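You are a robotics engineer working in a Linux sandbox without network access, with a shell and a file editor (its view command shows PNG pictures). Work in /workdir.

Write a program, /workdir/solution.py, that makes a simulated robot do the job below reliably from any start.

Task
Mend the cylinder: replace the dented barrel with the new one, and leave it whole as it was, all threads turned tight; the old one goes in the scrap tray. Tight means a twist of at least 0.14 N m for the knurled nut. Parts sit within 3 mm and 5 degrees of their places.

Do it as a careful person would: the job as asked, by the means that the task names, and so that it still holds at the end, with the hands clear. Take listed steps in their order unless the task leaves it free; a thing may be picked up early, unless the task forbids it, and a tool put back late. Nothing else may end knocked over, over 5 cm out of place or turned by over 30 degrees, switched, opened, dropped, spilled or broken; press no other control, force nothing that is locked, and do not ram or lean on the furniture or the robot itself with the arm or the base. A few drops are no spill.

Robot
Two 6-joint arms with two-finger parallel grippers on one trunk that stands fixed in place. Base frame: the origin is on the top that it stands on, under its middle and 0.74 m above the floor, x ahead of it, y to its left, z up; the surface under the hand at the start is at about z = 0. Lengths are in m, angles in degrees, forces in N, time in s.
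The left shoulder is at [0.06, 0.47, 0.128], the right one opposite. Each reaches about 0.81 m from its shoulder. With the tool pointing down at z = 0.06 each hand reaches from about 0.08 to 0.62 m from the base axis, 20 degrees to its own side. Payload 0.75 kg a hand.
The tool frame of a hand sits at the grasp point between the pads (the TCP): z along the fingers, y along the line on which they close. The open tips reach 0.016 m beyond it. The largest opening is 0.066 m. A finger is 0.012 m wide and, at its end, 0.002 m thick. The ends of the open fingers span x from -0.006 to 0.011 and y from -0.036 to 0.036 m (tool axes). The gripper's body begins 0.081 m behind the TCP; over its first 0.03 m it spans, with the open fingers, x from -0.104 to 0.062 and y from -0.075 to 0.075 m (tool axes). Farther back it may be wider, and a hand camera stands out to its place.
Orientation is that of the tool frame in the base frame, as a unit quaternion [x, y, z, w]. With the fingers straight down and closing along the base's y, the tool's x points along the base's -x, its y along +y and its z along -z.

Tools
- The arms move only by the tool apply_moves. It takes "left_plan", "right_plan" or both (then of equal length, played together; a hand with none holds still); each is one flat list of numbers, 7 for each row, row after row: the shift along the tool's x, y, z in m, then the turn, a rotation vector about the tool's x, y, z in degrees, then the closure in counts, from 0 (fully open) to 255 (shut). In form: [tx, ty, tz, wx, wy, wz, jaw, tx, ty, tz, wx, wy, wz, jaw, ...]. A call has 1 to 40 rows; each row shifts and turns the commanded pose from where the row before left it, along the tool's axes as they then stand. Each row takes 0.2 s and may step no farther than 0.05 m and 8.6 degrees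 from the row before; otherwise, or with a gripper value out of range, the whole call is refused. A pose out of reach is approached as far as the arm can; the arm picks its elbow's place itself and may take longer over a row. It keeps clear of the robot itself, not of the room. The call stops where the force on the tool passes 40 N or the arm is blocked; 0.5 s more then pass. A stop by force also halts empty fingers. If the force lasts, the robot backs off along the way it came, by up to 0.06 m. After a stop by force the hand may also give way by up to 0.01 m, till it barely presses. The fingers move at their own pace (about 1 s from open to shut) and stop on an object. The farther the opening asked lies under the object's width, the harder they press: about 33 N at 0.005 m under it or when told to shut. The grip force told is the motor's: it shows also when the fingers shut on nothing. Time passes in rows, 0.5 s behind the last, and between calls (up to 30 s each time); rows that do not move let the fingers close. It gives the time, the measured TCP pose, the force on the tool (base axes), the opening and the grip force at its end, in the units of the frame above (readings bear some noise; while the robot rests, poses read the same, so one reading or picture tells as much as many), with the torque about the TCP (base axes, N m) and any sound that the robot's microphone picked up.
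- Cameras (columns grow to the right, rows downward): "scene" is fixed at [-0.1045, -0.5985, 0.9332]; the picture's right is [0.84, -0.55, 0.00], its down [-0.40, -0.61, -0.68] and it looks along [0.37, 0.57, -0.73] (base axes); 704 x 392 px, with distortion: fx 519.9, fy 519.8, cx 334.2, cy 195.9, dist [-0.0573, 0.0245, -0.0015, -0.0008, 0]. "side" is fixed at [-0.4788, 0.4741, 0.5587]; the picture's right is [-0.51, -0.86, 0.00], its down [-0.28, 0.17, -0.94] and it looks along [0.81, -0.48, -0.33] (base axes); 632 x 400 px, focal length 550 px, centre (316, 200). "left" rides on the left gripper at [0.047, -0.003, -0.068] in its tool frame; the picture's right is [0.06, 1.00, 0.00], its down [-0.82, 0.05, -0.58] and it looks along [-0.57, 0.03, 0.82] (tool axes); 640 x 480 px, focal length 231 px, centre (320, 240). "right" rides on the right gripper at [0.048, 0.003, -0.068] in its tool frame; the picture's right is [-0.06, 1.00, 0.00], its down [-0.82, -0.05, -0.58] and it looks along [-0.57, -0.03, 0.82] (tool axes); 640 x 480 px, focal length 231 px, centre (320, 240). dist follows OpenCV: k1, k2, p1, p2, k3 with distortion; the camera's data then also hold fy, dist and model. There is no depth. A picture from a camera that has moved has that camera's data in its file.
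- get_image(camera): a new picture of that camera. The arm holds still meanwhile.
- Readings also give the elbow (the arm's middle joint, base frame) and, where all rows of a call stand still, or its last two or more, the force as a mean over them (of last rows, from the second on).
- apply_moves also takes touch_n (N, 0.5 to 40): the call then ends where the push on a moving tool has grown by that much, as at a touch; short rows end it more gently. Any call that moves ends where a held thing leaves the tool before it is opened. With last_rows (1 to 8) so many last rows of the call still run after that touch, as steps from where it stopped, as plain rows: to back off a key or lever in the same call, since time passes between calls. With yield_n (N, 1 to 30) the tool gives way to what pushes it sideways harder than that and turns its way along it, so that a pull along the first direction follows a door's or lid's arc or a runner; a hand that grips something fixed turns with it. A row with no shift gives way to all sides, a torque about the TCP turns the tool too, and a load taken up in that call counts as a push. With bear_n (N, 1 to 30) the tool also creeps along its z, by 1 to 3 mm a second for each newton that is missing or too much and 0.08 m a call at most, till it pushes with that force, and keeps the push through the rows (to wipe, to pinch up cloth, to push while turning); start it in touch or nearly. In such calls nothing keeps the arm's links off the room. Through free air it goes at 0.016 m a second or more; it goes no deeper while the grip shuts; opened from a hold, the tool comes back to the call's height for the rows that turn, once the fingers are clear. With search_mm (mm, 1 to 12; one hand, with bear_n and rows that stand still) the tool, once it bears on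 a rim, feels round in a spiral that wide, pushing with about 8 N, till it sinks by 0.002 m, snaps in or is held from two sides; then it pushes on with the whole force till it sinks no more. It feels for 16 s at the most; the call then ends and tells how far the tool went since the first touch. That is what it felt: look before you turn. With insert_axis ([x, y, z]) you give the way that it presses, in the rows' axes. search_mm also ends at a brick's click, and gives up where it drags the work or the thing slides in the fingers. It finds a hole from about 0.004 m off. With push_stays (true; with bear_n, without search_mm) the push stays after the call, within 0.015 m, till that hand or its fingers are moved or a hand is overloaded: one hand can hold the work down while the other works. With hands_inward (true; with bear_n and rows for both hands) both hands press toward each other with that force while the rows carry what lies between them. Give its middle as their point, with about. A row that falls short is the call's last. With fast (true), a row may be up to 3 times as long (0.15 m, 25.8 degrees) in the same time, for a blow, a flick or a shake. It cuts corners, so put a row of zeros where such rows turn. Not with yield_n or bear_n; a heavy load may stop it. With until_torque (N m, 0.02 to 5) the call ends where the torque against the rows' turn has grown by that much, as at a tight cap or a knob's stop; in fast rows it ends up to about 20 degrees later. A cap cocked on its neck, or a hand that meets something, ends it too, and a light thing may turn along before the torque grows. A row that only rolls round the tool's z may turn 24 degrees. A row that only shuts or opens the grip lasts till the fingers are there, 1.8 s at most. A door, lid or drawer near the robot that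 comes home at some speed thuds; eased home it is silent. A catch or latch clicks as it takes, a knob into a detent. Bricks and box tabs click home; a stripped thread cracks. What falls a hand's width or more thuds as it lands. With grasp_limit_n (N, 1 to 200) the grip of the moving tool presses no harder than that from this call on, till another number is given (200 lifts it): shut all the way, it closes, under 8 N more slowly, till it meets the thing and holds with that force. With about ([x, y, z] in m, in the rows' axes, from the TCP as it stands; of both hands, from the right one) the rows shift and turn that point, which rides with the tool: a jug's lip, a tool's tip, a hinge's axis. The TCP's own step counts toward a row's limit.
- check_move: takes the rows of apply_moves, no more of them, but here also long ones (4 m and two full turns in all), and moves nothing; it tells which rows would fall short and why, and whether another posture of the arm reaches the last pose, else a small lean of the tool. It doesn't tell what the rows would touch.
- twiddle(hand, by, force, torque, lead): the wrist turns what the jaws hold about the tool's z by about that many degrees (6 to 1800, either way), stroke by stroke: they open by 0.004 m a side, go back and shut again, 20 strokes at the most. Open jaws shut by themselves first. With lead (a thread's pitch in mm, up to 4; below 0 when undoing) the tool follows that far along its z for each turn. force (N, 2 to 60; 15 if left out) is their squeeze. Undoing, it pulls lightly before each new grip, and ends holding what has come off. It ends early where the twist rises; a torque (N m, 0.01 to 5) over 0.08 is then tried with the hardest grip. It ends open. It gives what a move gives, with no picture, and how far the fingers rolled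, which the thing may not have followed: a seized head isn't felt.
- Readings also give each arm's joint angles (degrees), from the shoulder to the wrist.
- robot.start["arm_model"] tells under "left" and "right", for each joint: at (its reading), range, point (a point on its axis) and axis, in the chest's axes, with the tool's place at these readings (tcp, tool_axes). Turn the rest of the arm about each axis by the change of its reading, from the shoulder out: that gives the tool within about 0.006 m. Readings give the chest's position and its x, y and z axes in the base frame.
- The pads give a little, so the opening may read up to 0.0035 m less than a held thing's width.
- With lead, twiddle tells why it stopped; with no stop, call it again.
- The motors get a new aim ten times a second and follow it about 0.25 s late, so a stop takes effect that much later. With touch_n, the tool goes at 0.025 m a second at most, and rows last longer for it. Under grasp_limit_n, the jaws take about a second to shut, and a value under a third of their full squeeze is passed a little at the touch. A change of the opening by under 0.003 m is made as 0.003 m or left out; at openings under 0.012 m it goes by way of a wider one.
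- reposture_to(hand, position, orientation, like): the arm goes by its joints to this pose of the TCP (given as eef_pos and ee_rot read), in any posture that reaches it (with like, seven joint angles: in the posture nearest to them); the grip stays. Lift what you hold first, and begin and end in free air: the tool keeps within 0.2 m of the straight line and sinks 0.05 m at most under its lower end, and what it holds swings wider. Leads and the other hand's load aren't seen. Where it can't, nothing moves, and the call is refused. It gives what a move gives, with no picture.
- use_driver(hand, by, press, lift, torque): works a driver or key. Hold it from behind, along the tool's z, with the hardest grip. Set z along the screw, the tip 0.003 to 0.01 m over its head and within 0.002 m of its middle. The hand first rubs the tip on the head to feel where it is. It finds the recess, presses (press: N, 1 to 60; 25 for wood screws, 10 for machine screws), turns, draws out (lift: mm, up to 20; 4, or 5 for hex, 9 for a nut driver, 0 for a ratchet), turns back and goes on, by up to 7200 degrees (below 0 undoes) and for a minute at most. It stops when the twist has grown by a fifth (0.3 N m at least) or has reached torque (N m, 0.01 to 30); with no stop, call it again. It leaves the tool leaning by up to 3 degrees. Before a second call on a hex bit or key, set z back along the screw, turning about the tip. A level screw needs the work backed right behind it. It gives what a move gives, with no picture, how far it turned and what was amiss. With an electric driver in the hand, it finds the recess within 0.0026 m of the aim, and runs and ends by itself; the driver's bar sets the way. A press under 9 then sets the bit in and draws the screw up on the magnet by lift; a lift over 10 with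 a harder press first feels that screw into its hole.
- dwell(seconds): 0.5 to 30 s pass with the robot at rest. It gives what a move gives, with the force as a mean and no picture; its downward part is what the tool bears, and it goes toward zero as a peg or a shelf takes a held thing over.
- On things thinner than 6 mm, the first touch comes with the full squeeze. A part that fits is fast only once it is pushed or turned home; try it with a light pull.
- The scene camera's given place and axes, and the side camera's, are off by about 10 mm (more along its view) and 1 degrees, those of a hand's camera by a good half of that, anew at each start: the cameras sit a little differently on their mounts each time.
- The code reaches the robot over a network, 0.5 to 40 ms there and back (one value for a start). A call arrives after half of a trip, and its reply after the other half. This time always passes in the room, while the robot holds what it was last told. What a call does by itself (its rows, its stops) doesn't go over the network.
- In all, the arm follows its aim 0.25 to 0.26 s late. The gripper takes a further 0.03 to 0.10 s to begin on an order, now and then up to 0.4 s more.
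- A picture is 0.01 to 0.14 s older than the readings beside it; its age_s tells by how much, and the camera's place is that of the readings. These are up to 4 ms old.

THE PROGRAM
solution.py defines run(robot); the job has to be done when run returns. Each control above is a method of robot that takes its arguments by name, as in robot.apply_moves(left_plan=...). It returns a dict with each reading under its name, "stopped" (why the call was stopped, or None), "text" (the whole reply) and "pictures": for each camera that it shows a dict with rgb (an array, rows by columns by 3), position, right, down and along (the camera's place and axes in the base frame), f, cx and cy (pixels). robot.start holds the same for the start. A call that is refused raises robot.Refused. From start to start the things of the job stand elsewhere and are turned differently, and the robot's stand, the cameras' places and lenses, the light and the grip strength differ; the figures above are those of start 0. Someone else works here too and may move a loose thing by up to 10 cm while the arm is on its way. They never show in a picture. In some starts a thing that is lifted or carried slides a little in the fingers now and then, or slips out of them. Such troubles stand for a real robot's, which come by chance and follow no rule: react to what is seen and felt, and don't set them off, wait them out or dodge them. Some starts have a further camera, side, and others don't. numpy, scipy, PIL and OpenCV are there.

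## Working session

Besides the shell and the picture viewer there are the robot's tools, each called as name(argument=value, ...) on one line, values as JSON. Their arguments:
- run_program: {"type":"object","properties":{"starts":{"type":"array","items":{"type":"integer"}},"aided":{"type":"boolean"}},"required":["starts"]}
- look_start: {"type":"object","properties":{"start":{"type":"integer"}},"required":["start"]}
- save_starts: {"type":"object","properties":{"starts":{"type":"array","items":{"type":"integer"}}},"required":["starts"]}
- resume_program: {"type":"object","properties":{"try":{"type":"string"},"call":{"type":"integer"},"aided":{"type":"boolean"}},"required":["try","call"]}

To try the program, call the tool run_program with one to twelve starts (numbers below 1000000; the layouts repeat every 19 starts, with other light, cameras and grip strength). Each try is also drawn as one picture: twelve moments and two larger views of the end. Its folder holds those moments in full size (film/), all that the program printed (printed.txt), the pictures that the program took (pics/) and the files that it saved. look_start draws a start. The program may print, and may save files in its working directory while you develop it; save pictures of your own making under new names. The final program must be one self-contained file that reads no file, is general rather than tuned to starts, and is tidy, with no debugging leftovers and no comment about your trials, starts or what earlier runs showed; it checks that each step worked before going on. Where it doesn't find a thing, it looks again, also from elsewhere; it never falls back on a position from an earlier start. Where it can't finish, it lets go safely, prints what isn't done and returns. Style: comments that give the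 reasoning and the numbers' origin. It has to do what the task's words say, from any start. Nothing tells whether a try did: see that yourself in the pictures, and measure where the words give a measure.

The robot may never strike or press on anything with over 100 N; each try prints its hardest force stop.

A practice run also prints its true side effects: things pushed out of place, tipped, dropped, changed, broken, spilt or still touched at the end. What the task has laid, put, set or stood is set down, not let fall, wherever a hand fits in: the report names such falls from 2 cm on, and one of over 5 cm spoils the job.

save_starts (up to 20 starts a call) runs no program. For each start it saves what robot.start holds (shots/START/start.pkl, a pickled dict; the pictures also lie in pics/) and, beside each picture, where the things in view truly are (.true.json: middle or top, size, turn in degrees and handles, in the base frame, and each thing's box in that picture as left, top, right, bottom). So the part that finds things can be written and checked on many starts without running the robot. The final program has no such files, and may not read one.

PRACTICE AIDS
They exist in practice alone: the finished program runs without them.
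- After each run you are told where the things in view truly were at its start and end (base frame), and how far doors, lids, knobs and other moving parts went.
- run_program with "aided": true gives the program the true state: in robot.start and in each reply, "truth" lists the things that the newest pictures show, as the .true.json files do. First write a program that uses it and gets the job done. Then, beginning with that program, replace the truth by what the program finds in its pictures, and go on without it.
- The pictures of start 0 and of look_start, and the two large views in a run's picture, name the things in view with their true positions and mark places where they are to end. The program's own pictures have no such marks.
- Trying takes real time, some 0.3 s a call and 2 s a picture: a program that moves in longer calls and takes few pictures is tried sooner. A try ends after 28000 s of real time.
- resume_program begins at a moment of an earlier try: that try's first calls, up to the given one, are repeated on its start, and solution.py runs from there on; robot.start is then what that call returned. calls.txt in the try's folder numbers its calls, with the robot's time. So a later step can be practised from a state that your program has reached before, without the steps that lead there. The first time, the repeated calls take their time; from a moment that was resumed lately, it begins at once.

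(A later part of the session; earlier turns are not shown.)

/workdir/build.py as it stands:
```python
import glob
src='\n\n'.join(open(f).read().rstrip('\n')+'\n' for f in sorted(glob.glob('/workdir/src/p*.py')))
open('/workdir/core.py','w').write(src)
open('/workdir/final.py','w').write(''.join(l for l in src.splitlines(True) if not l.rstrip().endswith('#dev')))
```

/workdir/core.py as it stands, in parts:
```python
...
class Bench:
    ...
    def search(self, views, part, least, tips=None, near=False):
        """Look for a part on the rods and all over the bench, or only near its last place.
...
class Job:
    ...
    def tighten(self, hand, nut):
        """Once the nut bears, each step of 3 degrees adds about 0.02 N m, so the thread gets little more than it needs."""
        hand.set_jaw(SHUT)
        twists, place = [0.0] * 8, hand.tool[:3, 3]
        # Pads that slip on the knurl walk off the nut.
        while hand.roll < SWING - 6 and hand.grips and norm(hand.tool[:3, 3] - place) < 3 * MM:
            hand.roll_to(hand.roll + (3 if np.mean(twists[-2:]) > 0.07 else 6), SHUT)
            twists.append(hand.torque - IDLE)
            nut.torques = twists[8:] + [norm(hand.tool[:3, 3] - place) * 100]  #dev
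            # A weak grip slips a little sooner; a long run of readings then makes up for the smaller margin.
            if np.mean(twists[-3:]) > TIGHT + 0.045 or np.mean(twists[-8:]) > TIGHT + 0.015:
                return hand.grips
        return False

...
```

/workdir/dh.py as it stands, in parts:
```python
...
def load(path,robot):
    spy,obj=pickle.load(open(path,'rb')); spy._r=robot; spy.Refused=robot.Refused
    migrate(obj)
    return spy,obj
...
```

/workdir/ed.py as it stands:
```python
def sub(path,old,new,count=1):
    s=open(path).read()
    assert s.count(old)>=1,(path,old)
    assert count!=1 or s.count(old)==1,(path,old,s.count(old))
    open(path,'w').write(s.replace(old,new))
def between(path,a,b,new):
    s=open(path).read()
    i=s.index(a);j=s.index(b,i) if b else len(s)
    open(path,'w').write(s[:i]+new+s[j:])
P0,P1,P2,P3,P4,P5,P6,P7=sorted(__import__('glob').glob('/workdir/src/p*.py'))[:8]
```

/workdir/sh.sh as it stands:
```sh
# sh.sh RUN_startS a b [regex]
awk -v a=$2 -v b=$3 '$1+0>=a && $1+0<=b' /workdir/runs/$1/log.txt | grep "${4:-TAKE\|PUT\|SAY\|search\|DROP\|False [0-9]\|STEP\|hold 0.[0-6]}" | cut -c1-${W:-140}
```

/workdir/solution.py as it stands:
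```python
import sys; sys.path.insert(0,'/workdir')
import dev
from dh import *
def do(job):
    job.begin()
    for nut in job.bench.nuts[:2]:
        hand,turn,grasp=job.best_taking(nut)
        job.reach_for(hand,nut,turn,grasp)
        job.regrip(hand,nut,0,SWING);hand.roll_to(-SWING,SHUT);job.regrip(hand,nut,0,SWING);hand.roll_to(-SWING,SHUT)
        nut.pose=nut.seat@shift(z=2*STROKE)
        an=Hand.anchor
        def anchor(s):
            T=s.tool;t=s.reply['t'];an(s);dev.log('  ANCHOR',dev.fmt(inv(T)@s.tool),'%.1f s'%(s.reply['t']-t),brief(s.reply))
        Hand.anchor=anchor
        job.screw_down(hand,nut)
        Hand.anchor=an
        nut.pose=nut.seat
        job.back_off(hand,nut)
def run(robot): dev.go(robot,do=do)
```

```bash
cd /workdir && for s in 71 4 2; do echo == $s; grep -E "ANCHOR|TWIST|tighten|settle|stroke|SAY|END|Error" runs/032_start$s/log.txt | cut -c1-330; done
```

```text
== 71
42 t90     stroke -168 -0.02 gap 0.0203
44 t99     stroke -168 -0.03 gap 0.0203
46 t105     stroke 168 0.04 gap 0.0207
48 t123   TWIST left {'until_torque': 0.08} roll 140 Mz -0.14
48 t123     stroke 140 -0.14 gap 0.0203
50 t125   ANCHOR [-0.2 0.0 -0.1|-0.0 -0.0 0.0] 0.7 s 
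62 t139   tighten True [0.1  0.02 0.14 0.16 0.17 0.16 0.25 0.02] 0.0203 33.3
79 t160     stroke -168 -0.03 gap 0.0203
81 t170     stroke -168 -0.04 gap 0.0203
83 t176     stroke 168 0.05 gap 0.0203
85 t188   TWIST left {'until_torque': 0.08} roll 151 Mz -0.18
85 t188     stroke 150 -0.18 gap 0.0203
87 t190   ANCHOR [0.1 -0.1 -0.0|0.1 0.1 0.0] 0.8 s 
100 t206   tighten True [0.12 0.16 0.11 0.17 0.19 0.14 0.1  0.04 0.13 0.29 0.35 0.11] 0.0203 32.7
103 t209 END
== 4
37 t89     stroke -168 -0.03 gap 0.0208
40 t99     stroke -168 -0.02 gap 0.0203
43 t106     stroke 168 0.05 gap 0.0203
47 t124   TWIST right {'until_torque': 0.08} roll 158 Mz -0.13
47 t124     stroke 158 -0.13 gap 0.0205
49 t126   ANCHOR [-0.2 1.0 0.1|-0.2 -0.1 -0.0] 0.8 s 
57 t136   tighten True [0.07 0.14 0.13 0.14 0.22 0.31 0.03] 0.0205 33.3
76 t160     stroke -168 -0.08 gap 0.0205
79 t170     stroke -168 -0.05 gap 0.0203
83 t178     stroke 168 0.04 gap 0.0203
85 t191   TWIST right {'until_torque': 0.08} roll 157 Mz -0.14
85 t191     stroke 157 -0.14 gap 0.0205
87 t193   ANCHOR [0.1 0.0 0.0|-0.0 0.0 -0.2] 0.8 s 
98 t206   tighten True [0.08 0.15 0.16 0.22 0.28 0.03] 0.0205 33.2
101 t209 END
== 2
39 t85     stroke -168 -0.06 gap 0.0208
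41 t94     stroke -168 0.00 gap 0.0206
44 t100     stroke 168 0.05 gap 0.0205
46 t114   TWIST left {'until_torque': 0.08} roll 157 Mz -0.10
46 t114     stroke 156 -0.10 gap 0.0204
48 t115   ANCHOR [-0.2 -0.0 -0.5|-0.0 -0.1 -0.0] 0.8 s 
59 t128   tighten True [0.12 0.1  0.14 0.13 0.13 0.23 0.26 0.07] 0.0204 32.6
73 t147     stroke -168 -0.02 gap 0.0202
76 t157     stroke -168 -0.05 gap 0.0205
81 t165     stroke 168 0.01 gap 0.0204
87 t182   TWIST left {'until_torque': 0.08} roll 144 Mz -0.13
87 t182     stroke 143 -0.13 gap 0.0204
89 t184   ANCHOR [0.5 0.5 -0.1|-0.1 0.2 0.0] 0.7 s 
100 t197   tighten True [ 0.13  0.12  0.13  0.12  0.07 -0.02  0.19  0.3   0.34  0.12] 0.0204 32.6
103 t200 END
```

```bash
cd /workdir && grep -h tighten runs/031_start{59,60,63,64,69}/log.txt | cut -c1-220; cat > an4.py <<'EOF'
import pickle,sys,numpy as np
from scipy.spatial.transform import Rotation
L=pickle.load(open('runs/%s/calls.pkl'%sys.argv[1],'rb'));a,b=map(int,sys.argv[2:4])
for n,k,arg,r in L:
    if a<=n<=b and k!='get_image':
        h=arg.get('hand') or ('left' if 'left_plan' in arg else 'right')
        rows=np.array(arg.get(h+'_plan',[0]*7)).reshape(-1,7)
        z=Rotation.from_quat(r[h+'_ee_rot']).as_matrix()[:,2]
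        print(n,k[:5],'cmd roll %.1f'%rows[:,5].sum(),'jaw',int(rows[-1,6]),'q6 %.1f'%r[h+'_joint angles'][6],'Mz %.2f'%(-z@r[h+'_moment']),'gap',r[h+'_finger_gap'],np.round(r[h+'_eef_pos'],4),r[h+'_force'],r['stopped'] or '')
EOF
python3 an4.py 032_start2 87 100; python3 an4.py 032_start71 85 100
```

```text
541 t938   tighten True [0.01 0.04 0.14 0.13 0.14 0.13 0.09 0.07 0.03 0.06 0.12 0.17 0.2  0.23] 0.0204 32.7
766 t1278   tighten True [-0.05 -0.01 -0.02 -0.02 -0.02 -0.02 -0.01 -0.01  0.   -0.    0.03  0.04  0.06  0.06  0.09  0.05  0.14  0.11  0.2   0.17  0.18  0.19  0.2 ] 0.0204 32.8
936 t1552   tighten True [0.06 0.07 0.1  0.12 0.06 0.04 0.01 0.02 0.15 0.26 0.21] 0.0204 32.3
1019 t1690   tighten True [0.05 0.09 0.1  0.17 0.17 0.21 0.2 ] 0.0204 32.4
501 t890   tighten True [ 0.03  0.03  0.16  0.1   0.09 -0.    0.09  0.13  0.15  0.18  0.19  0.22] 0.0203 32.8
661 t1136   tighten True [-0.04 -0.02  0.02  0.03 -0.01  0.07  0.05  0.04  0.04  0.08  0.04  0.13  0.17  0.15  0.13  0.09  0.1  -0.    0.08  0.14  0.14  0.14  0.19  0.24] 0.0203 33.0
745 t1304   tighten True [0.11 0.15 0.17 0.22 0.23] 0.0203 33.3
817 t1438   tighten True [0.02 0.02 0.1  0.11 0.1  0.15 0.21 0.24] 0.0203 32.6
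591 t1032   tighten True [0.08 0.06 0.09 0.09 0.14 0.15 0.19 0.18 0.22] 0.0202 32.8
691 t1196   tighten True [ 0.02 -0.04  0.05  0.05  0.08  0.07  0.03  0.09  0.1   0.1   0.14  0.18  0.19  0.22] 0.0202 33.3
757 t1321   tighten True [0.01 0.06 0.11 0.15 0.16 0.22 0.26] 0.0202 33.3
835 t1457   tighten True [0.04 0.09 0.05 0.11 0.15 0.16 0.17 0.21 0.2 ] 0.0204 33.3
557 t947   tighten True [-0.05  0.01 -0.04  0.08  0.05  0.15  0.15  0.16  0.17  0.2   0.25] 0.0205 32.7
694 t1141   tighten True [-0.04 -0.03 -0.02 -0.04 -0.03  0.    0.01 -0.01  0.    0.04 -0.01  0.02  0.04  0.04  0.06  0.07  0.12  0.07  0.13  0.15  0.24  0.14  0.14  0.09  0.02  0.05  0.08  0.16  0.17  0.24] 0.0202 33.4
778 t1288   tighten True [0.18 0.17 0.18 0.21] 0.0205 32.7
874 t1442   tighten True [0.07 0.13 0.11 0.17 0.19 0.17 0.23] 0.0202 33.2
477 t830   tighten True [0.02 0.06 0.14 0.14 0.18 0.15 0.14 0.15 0.14 0.05 0.08 0.11 0.18 0.18 0.23] 0.0199 33.5
597 t1015   tighten True [-0.01 -0.01 -0.02 -0.01 -0.01 -0.02 -0.01  0.01  0.03  0.    0.05  0.07  0.02  0.03  0.08  0.05  0.09  0.08  0.06  0.07  0.14  0.15  0.2   0.17  0.24] 0.0203 32.2
703 t1202   tighten True [0.15 0.16 0.24 0.25] 0.0205 33.2
809 t1386   tighten True [0.1  0.12 0.15 0.23 0.21] 0.0204 33.1
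87 apply cmd roll 335.6 jaw 255 q6 -144.0 Mz -0.13 gap 0.0204 [0.2567 0.0441 0.1805] [1.8, -3.7, 4.0] stopped in row 37 (left hand): the torque grew by the amount asked; the commanded pose is now the measured one
88 apply cmd roll 0.0 jaw 128 q6 -142.9 Mz -0.00 gap 0.0323 [0.2568 0.0441 0.1804] [1.5, -2.8, 1.7] 
89 repos cmd roll 0.0 jaw 0 q6 -142.9 Mz -0.03 gap 0.0323 [0.2569 0.0435 0.1805] [1.3, -2.4, 0.8] 
90 apply cmd roll -162.9 jaw 128 q6 19.5 Mz -0.05 gap 0.0323 [0.257  0.0435 0.1809] [-0.8, 1.0, -1.0] 
91 apply cmd roll 0.0 jaw 255 q6 19.9 Mz -0.04 gap 0.0208 [0.2571 0.0439 0.1811] [-3.1, 5.1, -3.3] 
92 apply cmd roll 6.0 jaw 255 q6 14.8 Mz 0.21 gap 0.0208 [0.257  0.0438 0.1811] [-1.9, 3.6, -0.6] 
93 apply cmd roll 6.0 jaw 255 q6 9.2 Mz 0.20 gap 0.0208 [0.257  0.0438 0.181 ] [-0.4, 0.1, -0.2] 
94 apply cmd roll 3.0 jaw 255 q6 6.2 Mz 0.21 gap 0.0208 [0.257  0.0437 0.1811] [-1.0, 0.8, -0.2] 
95 apply cmd roll 3.0 jaw 255 q6 3.0 Mz 0.20 gap 0.0208 [0.257  0.0437 0.1811] [-1.1, -0.7, 0.1] 
96 apply cmd roll 3.0 jaw 255 q6 -0.2 Mz 0.15 gap 0.0207 [0.257  0.0437 0.1811] [-2.0, 3.2, 0.2] 
97 apply cmd roll 3.0 jaw 255 q6 -3.7 Mz 0.06 gap 0.0205 [0.257  0.0436 0.1812] [-1.1, 0.6, -0.1] 
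98 apply cmd roll 6.0 jaw 255 q6 -8.9 Mz 0.27 gap 0.0204 [0.2569 0.0439 0.1811] [-0.1, 1.2, 1.2] 
99 apply cmd roll 3.0 jaw 255 q6 -11.4 Mz 0.38 gap 0.0204 [0.2568 0.0443 0.1812] [-2.3, 3.7, 0.2] 
100 apply cmd roll 3.0 jaw 255 q6 -14.4 Mz 0.42 gap 0.0204 [0.2564 0.0448 0.1811] [-2.3, 4.0, -0.5] 
85 apply cmd roll 336.0 jaw 255 q6 -150.8 Mz -0.18 gap 0.0203 [0.2582 0.1455 0.1785] [-0.6, 2.2, 0.6] stopped in row 38 (left hand): the torque grew by the amount asked; the commanded pose is now the measured one
86 apply cmd roll 0.0 jaw 128 q6 -150.3 Mz -0.03 gap 0.0324 [0.2583 0.1455 0.1786] [-0.8, 1.9, -1.6] 
87 repos cmd roll 0.0 jaw 0 q6 -150.3 Mz 0.02 gap 0.0324 [0.2584 0.1455 0.1786] [0.4, -2.5, 0.7] 
88 apply cmd roll -170.1 jaw 128 q6 19.9 Mz -0.06 gap 0.0324 [0.2587 0.1446 0.1788] [-0.3, 1.3, -1.8] 
89 apply cmd roll 0.0 jaw 255 q6 19.9 Mz 0.04 gap 0.0207 [0.2588 0.1447 0.1788] [2.0, -2.3, 2.1] 
90 apply cmd roll 6.0 jaw 255 q6 15.1 Mz 0.20 gap 0.0207 [0.2588 0.1446 0.1788] [-0.9, 1.4, 0.6] 
91 apply cmd roll 6.0 jaw 255 q6 9.3 Mz 0.24 gap 0.0207 [0.2587 0.1446 0.1788] [1.6, -3.4, 1.0] 
92 apply cmd roll 3.0 jaw 255 q6 6.2 Mz 0.19 gap 0.0207 [0.2587 0.1446 0.1788] [-1.5, 1.3, 0.2] 
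93 apply cmd roll 3.0 jaw 255 q6 3.4 Mz 0.25 gap 0.0207 [0.2586 0.1446 0.1788] [-0.1, -1.5, -0.2] 
94 apply cmd roll 3.0 jaw 255 q6 0.2 Mz 0.27 gap 0.0207 [0.2585 0.1448 0.1788] [0.6, -1.4, -0.7] 
95 apply cmd roll 3.0 jaw 255 q6 -3.1 Mz 0.21 gap 0.0207 [0.2586 0.1445 0.1788] [1.6, -2.7, 3.6] 
96 apply cmd roll 3.0 jaw 255 q6 -6.1 Mz 0.18 gap 0.0207 [0.2586 0.1444 0.1788] [-1.0, 1.5, 0.2] 
97 apply cmd roll 3.0 jaw 255 q6 -9.1 Mz 0.12 gap 0.0207 [0.2585 0.1445 0.1789] [-0.4, 1.9, -0.4] 
98 apply cmd roll 6.0 jaw 255 q6 -15.2 Mz 0.21 gap 0.0203 [0.2583 0.1451 0.1789] [-1.8, 1.5, -1.1] 
99 apply cmd roll 3.0 jaw 255 q6 -17.5 Mz 0.37 gap 0.0203 [0.2582 0.1453 0.1787] [-0.8, -1.3, 4.4] 
100 apply cmd roll 3.0 jaw 255 q6 -20.3 Mz 0.43 gap 0.0203 [0.2581 0.1458 0.1787] [-1.6, -0.7, 4.0] 
```

```bash
cd /workdir && ls runs/031_start57 | head -30; for s in 57 59 60 63 64 69 70 71 72 74 75 77; do echo $s $(grep -h DROP runs/031_start$s/log.txt | awk '{print $1,$4,$5}' | tr '\n' ';'); done
```

```text
calls.pkl
calls.txt
film
film.png
log.txt
looks.pkl
moves.pkl
pics
printed.txt
solution.py
step0.pkl
step1.pkl
step2.pkl
step3.pkl
step4.pkl
step5.pkl
step6.pkl
step7.pkl
step8.pkl
step9.pkl
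57 61 nut 1;209 nut 3;572 nut 2;
59 387 end cover;454 nut 1;580 nut 2;
60 404 nut 1;541 nut 2;
63 338 new barrel;
64 366 new barrel;
69 615 nut 3;727 nut 4;
70 321 new barrel;874 nut 4;
71 318 new barrel;
72 111 nut 2;469 nut 1;
74 331 new barrel;484 nut 1;
75 433 nut 1;
77 438 nut 1;638 nut 2;879 nut 3;996 nut 4;
```

```bash
cd /workdir && python3 - <<'EOF'
from ed import *
sub(P7,"(3 if np.mean(twists[-2:]) > 0.07 else 6)","(3 if np.mean(twists[-3:]) > 0.02 else 6)")
EOF
python3 build.py; cp runs/031_start57/solution.py solution.py; cat solution.py
```

```text
import sys; sys.path.insert(0,'/workdir')
import dev
C,O,N='end cover','dented barrel','new barrel'
def n(*a): return {('nut %d'%(k//10),k%10) for k in a}
PLAN={57:n(11,31,22),77:n(12,22,32,42),59:n(12,22)|{(C,2)},72:n(21,42,12),74:n(12,32)|{(N,1)},60:n(12,22),63:{(N,1)},64:{(N,1)},69:n(32,42),70:n(42)|{(N,1)},71:{(N,1)},75:n(12)|{(N,1)}}
def run(robot):
    dev.drops(PLAN[dev.start_no()])
    dev.go(robot)
```

run_program(starts=[57,77,59,72,74,60,63,64,69,70,71,75], aided=true)

```text
start 57: the program ran to its end; ended at 1456 s after 833 calls; force stops 0; side effects: none; picture: runs/033_start57/film.png
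truly, at the start (base frame, m): new barrel middle [0.325, 0.144, 0.035], turned -49.0 degrees; end cover middle [0.235, 0.075, 0.149], turned -90.0 degrees; knurled nut middle [0.212, 0.098, 0.17], turned -90.0 degrees; knurled nut middle [0.258, 0.098, 0.17], turned -90.0 degrees; knurled nut middle [0.212, 0.052, 0.17], turned -90.0 degrees; knurled nut middle [0.258, 0.052, 0.17], turned -90.0 degrees; dented barrel middle [0.235, 0.075, 0.105], turned -90.0 degrees; scrap tray top [0.319, -0.163, 0.004], turned -79.0 degrees; leaflet middle [0.512, 0.198, 0.133], turned -83.0 degrees; blue parts tray middle [0.255, 0.395, 0.008], turned -90.0 degrees; scrap tray middle [0.319, -0.163, 0.018], turned -79.0 degrees
truly, at the end (base frame, m): new barrel middle [0.235, 0.075, 0.105], turned -136.0 degrees; end cover middle [0.235, 0.074, 0.148], turned -90.0 degrees; knurled nut middle [0.212, 0.098, 0.17], turned -57.0 degrees; knurled nut middle [0.258, 0.098, 0.17], turned 19.0 degrees; knurled nut middle [0.212, 0.052, 0.17], turned 38.0 degrees; knurled nut middle [0.258, 0.052, 0.17], turned 27.0 degrees; dented barrel middle [0.319, -0.162, 0.039], turned -175.0 degrees; scrap tray top [0.319, -0.163, 0.004], turned -79.0 degrees; blue parts tray middle [0.255, 0.395, 0.008], turned -90.0 degrees; leaflet middle [0.512, 0.198, 0.133], turned -83.0 degrees; scrap tray middle [0.319, -0.163, 0.018], turned -79.0 degrees
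70 the nut 1 has slipped out of the fingers; looking again
214 the nut 3 has slipped out of the fingers; looking again
557 the nut 2 has slipped out of the fingers; looking again

start 77: the program ran to its end; ended at 2597 s after 1713 calls; force stops 0; side effects: none; picture: runs/033_start77/film.png
truly, at the start (base frame, m): new barrel middle [0.35, 0.018, 0.035], turned 38.0 degrees; end cover middle [0.235, 0.125, 0.149], turned -90.0 degrees; knurled nut middle [0.212, 0.148, 0.17], turned -90.0 degrees; knurled nut middle [0.258, 0.148, 0.17], turned -90.0 degrees; knurled nut middle [0.212, 0.102, 0.17], turned -90.0 degrees; knurled nut middle [0.258, 0.102, 0.17], turned -90.0 degrees; dented barrel middle [0.235, 0.125, 0.105], turned -90.0 degrees; scrap tray top [0.182, -0.144, 0.004], turned -91.0 degrees; leaflet middle [0.578, 0.113, 0.133], turned -74.0 degrees; blue parts tray middle [0.255, 0.445, 0.008], turned -90.0 degrees
truly, at the end (base frame, m): new barrel middle [0.235, 0.125, 0.105], turned 5.0 degrees; end cover middle [0.235, 0.125, 0.149], turned -90.0 degrees; knurled nut middle [0.16, 0.297, 0.01], turned 93.0 degrees; knurled nut middle [0.284, 0.475, 0.014], turned 151.0 degrees; knurled nut middle [0.405, 0.334, 0.011], turned 180.0 degrees; knurled nut middle [0.139, 0.232, 0.01], turned 62.0 degrees; dented barrel middle [0.185, -0.145, 0.039], turned -88.0 degrees; scrap tray top [0.182, -0.144, 0.004], turned -91.0 degrees; blue parts tray middle [0.255, 0.445, 0.008], turned -90.0 degrees; leaflet middle [0.578, 0.113, 0.133], turned -74.0 degrees
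432 the nut 1 has slipped out of the fingers; looking again
611 the nut 1 does not stay where it is put; looking again
790 the nut 1 does not stay where it is put; looking again
962 the nut 1 does not stay where it is put; looking again
1144 the nut 1 does not stay where it is put; looking again
1341 the nut 1 does not stay where it is put; looking again
1525 the nut 1 does not stay where it is put; looking again
1713 the nut 1 does not stay where it is put; looking again
FAIL 1713 Trouble('gave up on the nut 1') ['    r=f(s,*a,**k)', '  File "/workdir/core.py", line 1829, in persist']

start 59: the program ran to its end; ended at 2844 s after 1823 calls; force stops 0; side effects: none; picture: runs/033_start59/film.png
truly, at the start (base frame, m): new barrel middle [0.234, 0.165, 0.035], turned 92.0 degrees; end cover middle [0.235, 0.025, 0.149], turned -90.0 degrees; knurled nut middle [0.212, 0.048, 0.17], turned -90.0 degrees; knurled nut middle [0.258, 0.048, 0.17], turned -90.0 degrees; knurled nut middle [0.212, 0.002, 0.17], turned -90.0 degrees; knurled nut middle [0.258, 0.002, 0.17], turned -90.0 degrees; dented barrel middle [0.235, 0.025, 0.105], turned -90.0 degrees; scrap tray top [0.236, -0.212, 0.004], turned -100.0 degrees; scrap tray middle [0.236, -0.212, 0.018], turned -100.0 degrees; blue parts tray middle [0.255, 0.345, 0.008], turned -90.0 degrees; leaflet middle [0.577, 0.093, 0.133], turned -74.0 degrees
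truly, at the end (base frame, m): new barrel middle [0.235, 0.024, 0.105], turned 51.0 degrees; end cover middle [0.235, 0.024, 0.149], turned -90.0 degrees; knurled nut middle [0.228, 0.314, 0.014], turned 137.0 degrees; knurled nut middle [0.401, 0.379, 0.011], turned -63.0 degrees; knurled nut middle [0.212, 0.002, 0.17], turned 30.0 degrees; knurled nut middle [0.227, 0.375, 0.014], turned 142.0 degrees; dented barrel middle [0.236, -0.215, 0.039], turned -124.0 degrees; scrap tray top [0.237, -0.212, 0.004], turned -100.0 degrees; blue parts tray middle [0.255, 0.345, 0.008], turned -90.0 degrees; leaflet middle [0.577, 0.093, 0.133], turned -74.0 degrees; scrap tray middle [0.237, -0.212, 0.018], turned -100.0 degrees
385 the end cover has slipped out of the fingers; looking again
452 the nut 1 has slipped out of the fingers; looking again
563 the nut 2 has slipped out of the fingers; looking again
737 the nut 2 does not stay where it is put; looking again
907 the nut 2 does not stay where it is put; looking again
1077 the nut 2 does not stay where it is put; looking again
1251 the nut 2 does not stay where it is put; looking again
1424 the nut 2 does not stay where it is put; looking again
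1623 the nut 2 does not stay where it is put; looking again
1823 the nut 2 does not stay where it is put; looking again
FAIL 1823 Trouble('gave up on the nut 2') ['    r=f(s,*a,**k)', '  File "/workdir/core.py", line 1829, in persist']

start 72: the program ran to its end; ended at 3267 s after 2694 calls; force stops 1, the hardest at 40 N; side effects: none; picture: runs/033_start72/film.png
truly, at the start (base frame, m): new barrel middle [0.299, -0.003, 0.035], turned -100.0 degrees; end cover middle [0.165, 0.075, 0.149], turned 90.0 degrees; knurled nut middle [0.188, 0.052, 0.17], turned 90.0 degrees; knurled nut middle [0.142, 0.052, 0.17], turned 90.0 degrees; knurled nut middle [0.188, 0.098, 0.17], turned 90.0 degrees; knurled nut middle [0.142, 0.098, 0.17], turned 90.0 degrees; dented barrel middle [0.165, 0.075, 0.105], turned 90.0 degrees; scrap tray top [0.265, 0.226, 0.004], turned 126.0 degrees; scrap tray middle [0.265, 0.226, 0.018], turned 126.0 degrees; blue parts tray middle [0.145, -0.245, 0.008], turned 90.0 degrees
truly, at the end (base frame, m): new barrel middle [0.165, 0.075, 0.105], turned -127.0 degrees; end cover middle [0.165, 0.075, 0.149], turned 90.0 degrees; knurled nut middle [0.331, 0.101, 0.01], turned -80.0 degrees; knurled nut middle [0.29, 0.538, 0.01], turned -44.0 degrees; knurled nut middle [0.234, 0.398, 0.01], turned -44.0 degrees; knurled nut middle [0.283, 0.391, 0.01], turned -8.0 degrees; dented barrel middle [0.264, 0.225, 0.039], turned 129.0 degrees; scrap tray top [0.265, 0.225, 0.004], turned 126.0 degrees; scrap tray middle [0.265, 0.225, 0.018], turned 126.0 degrees; blue parts tray middle [0.145, -0.245, 0.008], turned 90.0 degrees
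132 the nut 2 has slipped out of the fingers; looking again
237 stopped in row 1 (left hand): the force on the tool passed its limit at 40 N (the readings are from after the stop); the commanded pose is now the measured one; looking again
483 the nut 1 has slipped out of the fingers; looking again
663 the nut 1 does not stay where it is put; looking again
949 the nut 1 does not stay where it is put; looking again
1334 the nut 1 does not stay where it is put; looking again
1728 the nut 1 does not stay where it is put; looking again
2123 the nut 1 does not stay where it is put; looking again
2516 the nut 1 does not stay where it is put; looking again
2694 stopped in row 7 (left hand): the held thing left the tool; the commanded pose is now the measured one; looking again
FAIL 2694 Trouble('gave up on the nut 1') ['    r=f(s,*a,**k)', '  File "/workdir/core.py", line 1829, in persist']

start 74: the program ran to its end; ended at 1634 s after 951 calls; force stops 0; side effects: none; picture: runs/033_start74/film.png
truly, at the start (base frame, m): new barrel middle [0.222, 0.113, 0.035], turned 136.0 degrees; end cover middle [0.185, -0.025, 0.149], turned -90.0 degrees; knurled nut middle [0.162, -0.002, 0.17], turned -90.0 degrees; knurled nut middle [0.208, -0.002, 0.17], turned -90.0 degrees; knurled nut middle [0.162, -0.048, 0.17], turned -90.0 degrees; knurled nut middle [0.208, -0.048, 0.17], turned -90.0 degrees; dented barrel middle [0.185, -0.025, 0.105], turned -90.0 degrees; scrap tray top [0.185, -0.199, 0.004], turned -102.0 degrees; scrap tray middle [0.185, -0.199, 0.018], turned -102.0 degrees; leaflet middle [0.464, 0.043, 0.133], turned -108.0 degrees; blue parts tray middle [0.205, 0.295, 0.008], turned -90.0 degrees
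truly, at the end (base frame, m): new barrel middle [0.185, -0.025, 0.105], turned -56.0 degrees; end cover middle [0.186, -0.025, 0.148], turned -90.0 degrees; knurled nut middle [0.162, -0.002, 0.17], turned -6.0 degrees; knurled nut middle [0.208, -0.002, 0.17], turned 22.0 degrees; knurled nut middle [0.162, -0.048, 0.17], turned 106.0 degrees; knurled nut middle [0.208, -0.048, 0.17], turned 29.0 degrees; dented barrel middle [0.188, -0.198, 0.039], turned -115.0 degrees; scrap tray top [0.186, -0.198, 0.004], turned -102.0 degrees; blue parts tray middle [0.205, 0.295, 0.008], turned -90.0 degrees; scrap tray middle [0.186, -0.198, 0.018], turned -102.0 degrees
328 the new barrel has slipped out of the fingers; looking again
503 the nut 1 has slipped out of the fingers; looking again
741 the nut 3 has slipped out of the fingers; looking again

start 60: the program ran to its end; ended at 2170 s after 1519 calls; force stops 0; side effects: none; picture: runs/033_start60/film.png
truly, at the start (base frame, m): new barrel middle [0.149, 0.111, 0.035], turned -29.0 degrees; end cover middle [0.235, 0.125, 0.149], turned -90.0 degrees; knurled nut middle [0.212, 0.148, 0.17], turned -90.0 degrees; knurled nut middle [0.258, 0.148, 0.17], turned -90.0 degrees; knurled nut middle [0.212, 0.102, 0.17], turned -90.0 degrees; knurled nut middle [0.258, 0.102, 0.17], turned -90.0 degrees; dented barrel middle [0.235, 0.125, 0.105], turned -90.0 degrees; scrap tray top [0.237, -0.172, 0.004], turned -123.0 degrees; blue parts tray middle [0.255, 0.445, 0.008], turned -90.0 degrees; leaflet middle [0.524, 0.049, 0.133], turned -82.0 degrees; scrap tray middle [0.237, -0.172, 0.018], turned -123.0 degrees
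truly, at the end (base frame, m): new barrel middle [0.235, 0.125, 0.105], turned 27.0 degrees; end cover middle [0.236, 0.126, 0.149], turned -90.0 degrees; knurled nut middle [0.16, 0.297, 0.01], turned 90.0 degrees; knurled nut middle [0.286, 0.475, 0.014], turned 167.0 degrees; knurled nut middle [0.443, 0.477, 0.01], turned -75.0 degrees; knurled nut middle [0.202, 0.279, 0.01], turned 125.0 degrees; dented barrel middle [0.238, -0.172, 0.039], turned -74.0 degrees; scrap tray top [0.237, -0.172, 0.004], turned -123.0 degrees; blue parts tray middle [0.257, 0.445, 0.008], turned -90.0 degrees; leaflet middle [0.524, 0.049, 0.133], turned -82.0 degrees; scrap tray middle [0.237, -0.172, 0.018], turned -123.0 degrees
428 the nut 1 has slipped out of the fingers; looking again
589 stopped in row 6 (left hand): the held thing left the tool; the commanded pose is now the measured one; looking again
763 the nut 1 does not stay where it is put; looking again
937 the nut 1 does not stay where it is put; looking again
1116 the nut 1 does not stay where it is put; looking again
1289 the nut 1 does not stay where it is put; looking again
1463 the nut 1 does not stay where it is put; looking again
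1519 stopped in row 5 (left hand): the held thing left the tool; the commanded pose is now the measured one; looking again
FAIL 1519 Trouble('gave up on the nut 1') ['    r=f(s,*a,**k)', '  File "/workdir/core.py", line 1829, in persist']

start 63: the program ran to its end; ended at 1361 s after 779 calls; force stops 0; side effects: none; picture: runs/033_start63/film.png
truly, at the start (base frame, m): new barrel middle [0.045, 0.178, 0.035], turned -60.0 degrees; end cover middle [0.235, 0.125, 0.149], turned -90.0 degrees; knurled nut middle [0.212, 0.148, 0.17], turned -90.0 degrees; knurled nut middle [0.258, 0.148, 0.17], turned -90.0 degrees; knurled nut middle [0.212, 0.102, 0.17], turned -90.0 degrees; knurled nut middle [0.258, 0.102, 0.17], turned -90.0 degrees; dented barrel middle [0.235, 0.125, 0.105], turned -90.0 degrees; scrap tray top [0.174, -0.162, 0.004], turned -94.0 degrees; blue parts tray middle [0.255, 0.445, 0.008], turned -90.0 degrees; leaflet middle [0.503, 0.181, 0.133], turned -107.0 degrees
truly, at the end (base frame, m): new barrel middle [0.235, 0.125, 0.105], turned -78.0 degrees; end cover middle [0.235, 0.124, 0.148], turned -90.0 degrees; knurled nut middle [0.212, 0.148, 0.17], turned 5.0 degrees; knurled nut middle [0.258, 0.148, 0.17], turned 31.0 degrees; knurled nut middle [0.212, 0.102, 0.17], turned 40.0 degrees; knurled nut middle [0.258, 0.102, 0.17], turned 46.0 degrees; dented barrel middle [0.173, -0.166, 0.039], turned -99.0 degrees; scrap tray top [0.174, -0.162, 0.004], turned -94.0 degrees; blue parts tray middle [0.257, 0.444, 0.008], turned -90.0 degrees; leaflet middle [0.503, 0.181, 0.133], turned -107.0 degrees
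332 the new barrel has slipped out of the fingers; looking again

start 64: the program ran to its end; ended at 1384 s after 786 calls; force stops 0; side effects: none; picture: runs/033_start64/film.png
truly, at the start (base frame, m): new barrel middle [0.133, 0.096, 0.035], turned 112.0 degrees; end cover middle [0.235, 0.025, 0.149], turned -90.0 degrees; knurled nut middle [0.212, 0.048, 0.17], turned -90.0 degrees; knurled nut middle [0.258, 0.048, 0.17], turned -90.0 degrees; knurled nut middle [0.212, 0.002, 0.17], turned -90.0 degrees; knurled nut middle [0.258, 0.002, 0.17], turned -90.0 degrees; dented barrel middle [0.235, 0.025, 0.105], turned -90.0 degrees; scrap tray top [0.25, -0.25, 0.004], turned -77.0 degrees; scrap tray middle [0.25, -0.25, 0.018], turned -77.0 degrees; blue parts tray middle [0.255, 0.345, 0.008], turned -90.0 degrees; leaflet middle [0.595, 0.106, 0.133], turned -99.0 degrees
truly, at the end (base frame, m): new barrel middle [0.235, 0.025, 0.105], turned -144.0 degrees; end cover middle [0.236, 0.024, 0.148], turned -90.0 degrees; knurled nut middle [0.212, 0.048, 0.17], turned -43.0 degrees; knurled nut middle [0.258, 0.048, 0.17], turned 20.0 degrees; knurled nut middle [0.212, 0.002, 0.17], turned 38.0 degrees; knurled nut middle [0.258, 0.002, 0.17], turned 2.0 degrees; dented barrel middle [0.252, -0.25, 0.039], turned -131.0 degrees; scrap tray top [0.251, -0.25, 0.004], turned -77.0 degrees; blue parts tray middle [0.257, 0.344, 0.008], turned -90.0 degrees; scrap tray middle [0.251, -0.25, 0.018], turned -77.0 degrees
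325 the new barrel is not where it was; looking again

start 69: the program ran to its end; ended at 2578 s after 1852 calls; force stops 0; side effects: none; picture: runs/033_start69/film.png
truly, at the start (base frame, m): new barrel middle [0.333, 0.11, 0.035], turned -66.0 degrees; end cover middle [0.235, 0.125, 0.149], turned -90.0 degrees; knurled nut middle [0.212, 0.148, 0.17], turned -90.0 degrees; knurled nut middle [0.258, 0.148, 0.17], turned -90.0 degrees; knurled nut middle [0.212, 0.102, 0.17], turned -90.0 degrees; knurled nut middle [0.258, 0.102, 0.17], turned -90.0 degrees; dented barrel middle [0.235, 0.125, 0.105], turned -90.0 degrees; scrap tray top [0.225, -0.17, 0.004], turned -97.0 degrees; blue parts tray middle [0.255, 0.445, 0.008], turned -90.0 degrees; leaflet middle [0.552, 0.024, 0.133], turned -80.0 degrees; scrap tray middle [0.225, -0.17, 0.018], turned -97.0 degrees
truly, at the end (base frame, m): new barrel middle [0.235, 0.125, 0.105], turned -96.0 degrees; end cover middle [0.235, 0.124, 0.148], turned -90.0 degrees; knurled nut middle [0.252, 0.273, 0.01], turned 120.0 degrees; knurled nut middle [0.258, 0.148, 0.17], turned 34.0 degrees; knurled nut middle [0.212, 0.102, 0.17], turned 28.0 degrees; knurled nut middle [0.138, 0.251, 0.01], turned 34.0 degrees; dented barrel middle [0.225, -0.173, 0.039], turned -76.0 degrees; scrap tray top [0.225, -0.17, 0.004], turned -97.0 degrees; blue parts tray middle [0.255, 0.445, 0.008], turned -90.0 degrees; leaflet middle [0.552, 0.024, 0.133], turned -80.0 degrees; scrap tray middle [0.225, -0.17, 0.018], turned -97.0 degrees
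324 the new barrel is not where it was; looking again
640 the nut 3 has slipped out of the fingers; looking again
812 the nut 3 does not stay where it is put; looking again
990 the nut 3 does not stay where it is put; looking again
1159 the nut 3 does not stay where it is put; looking again
1330 the nut 3 does not stay where it is put; looking again
1507 the nut 3 does not stay where it is put; looking again
1682 the nut 3 does not stay where it is put; looking again
1852 the nut 3 does not stay where it is put; looking again
FAIL 1852 Trouble('gave up on the nut 3') ['    r=f(s,*a,**k)', '  File "/workdir/core.py", line 1829, in persist']

start 70: the program ran to its end; ended at 971 s after 457 calls; force stops 0; side effects: none; picture: runs/033_start70/film.png
truly, at the start (base frame, m): new barrel middle [0.089, 0.168, 0.035], turned 77.0 degrees; end cover middle [0.235, 0.075, 0.149], turned -90.0 degrees; knurled nut middle [0.212, 0.098, 0.17], turned -90.0 degrees; knurled nut middle [0.258, 0.098, 0.17], turned -90.0 degrees; knurled nut middle [0.212, 0.052, 0.17], turned -90.0 degrees; knurled nut middle [0.258, 0.052, 0.17], turned -90.0 degrees; dented barrel middle [0.235, 0.075, 0.105], turned -90.0 degrees; scrap tray top [0.136, -0.129, 0.004], turned -90.0 degrees; leaflet middle [0.516, 0.134, 0.133], turned -89.0 degrees; blue parts tray middle [0.255, 0.395, 0.008], turned -90.0 degrees
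truly, at the end (base frame, m): new barrel middle [0.13, 0.115, 0.027], turned 37.0 degrees; end cover middle [0.261, 0.239, 0.014], turned -90.0 degrees; knurled nut middle [0.232, 0.366, 0.014], turned 141.0 degrees; knurled nut middle [0.286, 0.428, 0.014], turned 146.0 degrees; knurled nut middle [0.286, 0.364, 0.014], turned 133.0 degrees; knurled nut middle [0.161, 0.249, 0.01], turned 88.0 degrees; dented barrel middle [0.136, -0.131, 0.039], turned -115.0 degrees; scrap tray top [0.136, -0.129, 0.004], turned -90.0 degrees; leaflet middle [0.516, 0.134, 0.133], turned -89.0 degrees; blue parts tray middle [0.258, 0.397, 0.008], turned -90.0 degrees; scrap tray middle [0.136, -0.129, 0.018], turned -90.0 degrees
286 stopped in row 8 (left hand): the held thing left the tool; the commanded pose is now the measured one; looking again
357 the new barrel has slipped out of the fingers; looking again
375 the left hand cannot reach [0.144 0.139 0.12 ]; looking again
393 the left hand cannot reach [0.145 0.139 0.119]; looking again
411 the left hand cannot reach [0.144 0.139 0.119]; looking again
424 no hand reaches the new barrel; looking again
435 no hand reaches the new barrel; looking again
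446 no hand reaches the new barrel; looking again
457 no hand reaches the new barrel; looking again
FAIL 457 Trouble('gave up on the new barrel') ['    r=f(s,*a,**k)', '  File "/workdir/core.py", line 1829, in persist']

start 71: the program ran to its end; ended at 1449 s after 782 calls; force stops 0; side effects: none; picture: runs/033_start71/film.png
truly, at the start (base frame, m): new barrel middle [0.097, 0.154, 0.035], turned -128.0 degrees; end cover middle [0.235, 0.125, 0.149], turned -90.0 degrees; knurled nut middle [0.212, 0.148, 0.17], turned -90.0 degrees; knurled nut middle [0.258, 0.148, 0.17], turned -90.0 degrees; knurled nut middle [0.212, 0.102, 0.17], turned -90.0 degrees; knurled nut middle [0.258, 0.102, 0.17], turned -90.0 degrees; dented barrel middle [0.235, 0.125, 0.105], turned -90.0 degrees; scrap tray top [0.163, -0.111, 0.004], turned -89.0 degrees; blue parts tray middle [0.255, 0.445, 0.008], turned -90.0 degrees; leaflet middle [0.505, 0.07, 0.133], turned -88.0 degrees
truly, at the end (base frame, m): new barrel middle [0.235, 0.125, 0.105], turned -105.0 degrees; end cover middle [0.235, 0.124, 0.148], turned -90.0 degrees; knurled nut middle [0.212, 0.148, 0.17], turned 17.0 degrees; knurled nut middle [0.258, 0.148, 0.17], turned 38.0 degrees; knurled nut middle [0.212, 0.102, 0.17], turned 21.0 degrees; knurled nut middle [0.258, 0.102, 0.17], turned 25.0 degrees; dented barrel middle [0.163, -0.113, 0.039], turned -112.0 degrees; scrap tray top [0.163, -0.111, 0.004], turned -89.0 degrees; blue parts tray middle [0.255, 0.445, 0.008], turned -90.0 degrees
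317 the new barrel has slipped out of the fingers; looking again
344 the new barrel is not where it was; looking again

start 75: the program ran to its end; ended at 854 s after 406 calls; force stops 0; side effects: none; picture: runs/033_start75/film.png
truly, at the start (base frame, m): new barrel middle [0.154, 0.081, 0.035], turned 99.0 degrees; end cover middle [0.235, 0.125, 0.149], turned -90.0 degrees; knurled nut middle [0.212, 0.148, 0.17], turned -90.0 degrees; knurled nut middle [0.258, 0.148, 0.17], turned -90.0 degrees; knurled nut middle [0.212, 0.102, 0.17], turned -90.0 degrees; knurled nut middle [0.258, 0.102, 0.17], turned -90.0 degrees; dented barrel middle [0.235, 0.125, 0.105], turned -90.0 degrees; scrap tray top [0.139, -0.108, 0.004], turned -92.0 degrees; leaflet middle [0.485, 0.219, 0.133], turned -78.0 degrees; blue parts tray middle [0.255, 0.445, 0.008], turned -90.0 degrees
truly, at the end (base frame, m): new barrel middle [0.163, 0.133, 0.027], turned 177.0 degrees; end cover middle [0.26, 0.292, 0.014], turned -90.0 degrees; knurled nut middle [0.154, 0.297, 0.01], turned 90.0 degrees; knurled nut middle [0.283, 0.475, 0.014], turned 148.0 degrees; knurled nut middle [0.28, 0.412, 0.014], turned 138.0 degrees; knurled nut middle [0.122, 0.239, 0.01], turned 68.0 degrees; dented barrel middle [0.148, -0.115, 0.039], turned -119.0 degrees; scrap tray top [0.139, -0.108, 0.004], turned -92.0 degrees; leaflet middle [0.485, 0.219, 0.133], turned -78.0 degrees; scrap tray middle [0.139, -0.108, 0.018], turned -92.0 degrees; blue parts tray middle [0.255, 0.445, 0.008], turned -90.0 degrees
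327 stopped in row 7 (left hand): the held thing left the tool; the commanded pose is now the measured one; looking again
340 no hand reaches the new barrel; looking again
351 no hand reaches the new barrel; looking again
362 no hand reaches the new barrel; looking again
373 no hand reaches the new barrel; looking again
384 no hand reaches the new barrel; looking again
395 no hand reaches the new barrel; looking again
406 no hand reaches the new barrel; looking again
FAIL 406 Trouble('gave up on the new barrel') ['    r=f(s,*a,**k)', '  File "/workdir/core.py", line 1829, in persist']
```

```bash
cd /workdir && W=170 ./sh.sh 033_start77 425 520 "TAKE|PUT|search|SAY|confirm|felt|DROP" | head -60; W=200 ./sh.sh 033_start72 120 240 "TAKE|PUT|search|SAY|confirm|felt|DROP|settle" | head -50
```

```text
(no output)
```

```bash
cd /workdir && cat sh.sh; cat > lg.py <<'EOF'
import sys,re
run,a,b=sys.argv[1],int(sys.argv[2]),int(sys.argv[3]);rx=sys.argv[4] if len(sys.argv)>4 else '.'
for l in open('/workdir/runs/%s/log.txt'%run):
    m=re.match(r'(\d+) t',l)
    if m and a<=int(m.group(1))<=b and re.search(rx,l): print(l.rstrip()[:170])
EOF
python3 lg.py 033_start77 425 520 "TAKE|PUT|search|SAY|confirm|felt|DROP" | head -60; python3 lg.py 033_start72 120 240 "TAKE|PUT|search|SAY|confirm|felt|DROP|settle" | head -50
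```

```text
# sh.sh RUN_startS a b [regex]
awk -v a=$2 -v b=$3 '$1+0>=a && $1+0<=b' /workdir/runs/$1/log.txt | grep "${4:-TAKE\|PUT\|SAY\|search\|DROP\|False [0-9]\|STEP\|hold 0.[0-6]}" | cut -c1-${W:-140}
428 t709  DROP nut 1 (0.267 0.421 0.0872 -14)
432 t713 SAY the nut 1 has slipped out of the fingers; looking again
445 t742   search nut 1  0.73 (0.239 0.407 0.0238 axis 5 TIP 179) best raw 0.73
449 t754   search nut 1 near 0.90 (0.243 0.394 0.0150 axis 111 TIP 90) best raw 0.90
449 t754  TAKE nut 1 left turn 180 tilt 90  (0.243 0.394 0.0150 axis 111 TIP 90)
452 t766    confirm nut 1 True 0.91 [0.0 -0.1 -0.1|-0.3 0.0 -0.0] False (0.243 0.394 0.0150 axis 111 TIP 90)
454 t768    confirm nut 1 True 0.90 [-0.7 0.0 0.2|0.4 0.1 0.0] False (0.243 0.394 0.0157 axis 111 TIP 90)
459 t773   felt 0.0 4 off [ 0.   0.2 -0.6]
462 t776  PUT nut 1 onto the cylinder via
471 t787   felt 1.8 5 off [ 0.7 -0.7  1.8]
474 t789    confirm nut 1 True 0.86 [-0.3 -0.8 0.1|0.5 -0.1 0.0] False (0.392 0.374 0.0115 axis 89 TIP 90)
474 t789  TAKE nut 1 left turn 180 tilt 90  (0.392 0.374 0.0115 axis 89 TIP 90)
478 t802    confirm nut 1 True 0.86 [0.6 -0.0 -0.2|-0.6 0.1 -0.0] False (0.392 0.374 0.0109 axis 90 TIP 90)
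480 t804    confirm nut 1 True 0.89 [-0.4 -0.2 0.2|0.1 0.0 0.0] False (0.392 0.374 0.0113 axis 90 TIP 90)
485 t809   felt 0.0 4 off [ 0.6  0.  -0.5]
488 t812  PUT nut 1 onto the cylinder via
499 t824   felt 1.7 5 off [ 0.6 -0.5  1.7]
502 t826    confirm nut 1 True 0.92 [0.1 1.1 -0.0|-0.5 0.1 0.0] False (0.389 0.375 0.0109 axis 90 TIP 89)
502 t826  TAKE nut 1 left turn 180 tilt 90  (0.389 0.375 0.0109 axis 90 TIP 89)
506 t838    confirm nut 1 True 0.90 [-0.2 -0.0 0.0|0.6 0.1 -0.0] False (0.389 0.375 0.0111 axis 90 TIP 89)
508 t840    confirm nut 1 True 0.87 [-0.1 -0.2 -0.1|-0.2 0.0 0.0] False (0.390 0.375 0.0112 axis 90 TIP 89)
513 t846   felt 0.5 4 off [-0.1 -0.3  0.5]
516 t850  PUT nut 1 onto the cylinder via
127 t275   felt 1.1 3 off [ 0.1  0.6 -1.1]
128 t276  DROP nut 2 (0.197 0.101 0.1858 -70)
132 t279 SAY the nut 2 has slipped out of the fingers; looking again
144 t305   search nut 2  0.87 (0.196 0.096 0.1628 -1) best raw 0.87
148 t311   search nut 2 near 0.86 (0.197 0.101 0.1665 -1) best raw 0.86
148 t311  TAKE nut 2 left turn 291 tilt 0  (0.197 0.100 0.1665 -1)
153 t318    confirm nut 2 True 0.91 [0.0 0.0 -0.1|0.0 0.0 0.0] True rise 6.4
159 t324   felt 0.0 5 off [ 0.3 -0.5 -1.4]
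164 t329   felt 0.0 4 off [0.1 0.3 0.6]
166 t330  PUT nut 2 to one side
176 t345   felt 1.8 5 off [ 0.1 -0.4  1.8]
179 t348    confirm nut 2 True 0.88 [0.1 -0.0 0.3|0.0 0.0 0.0] False (0.250 0.400 0.0007 46)
179 t348  TAKE nut 3 left turn 258 tilt 2  (0.151 0.101 0.1600 -1)
184 t358    confirm nut 3 True 0.93 [0.0 0.0 0.0|0.0 0.0 0.0] True rise 0.0
189 t364   felt 0.0 5 off [-0.7  0.3 -1.5]
221 t442   felt 1.3 4 off [-0.7 -0.7 -1.3]
223 t443  PUT nut 3 to one side
235 t460   felt 1.8 6 off [ 1.3 -0.4  1.8]
237 t461 SAY stopped in row 1 (left hand): the force on the tool passed its limit at 40 N (the readings are from after the stop); the commanded pose is now the measured o
```

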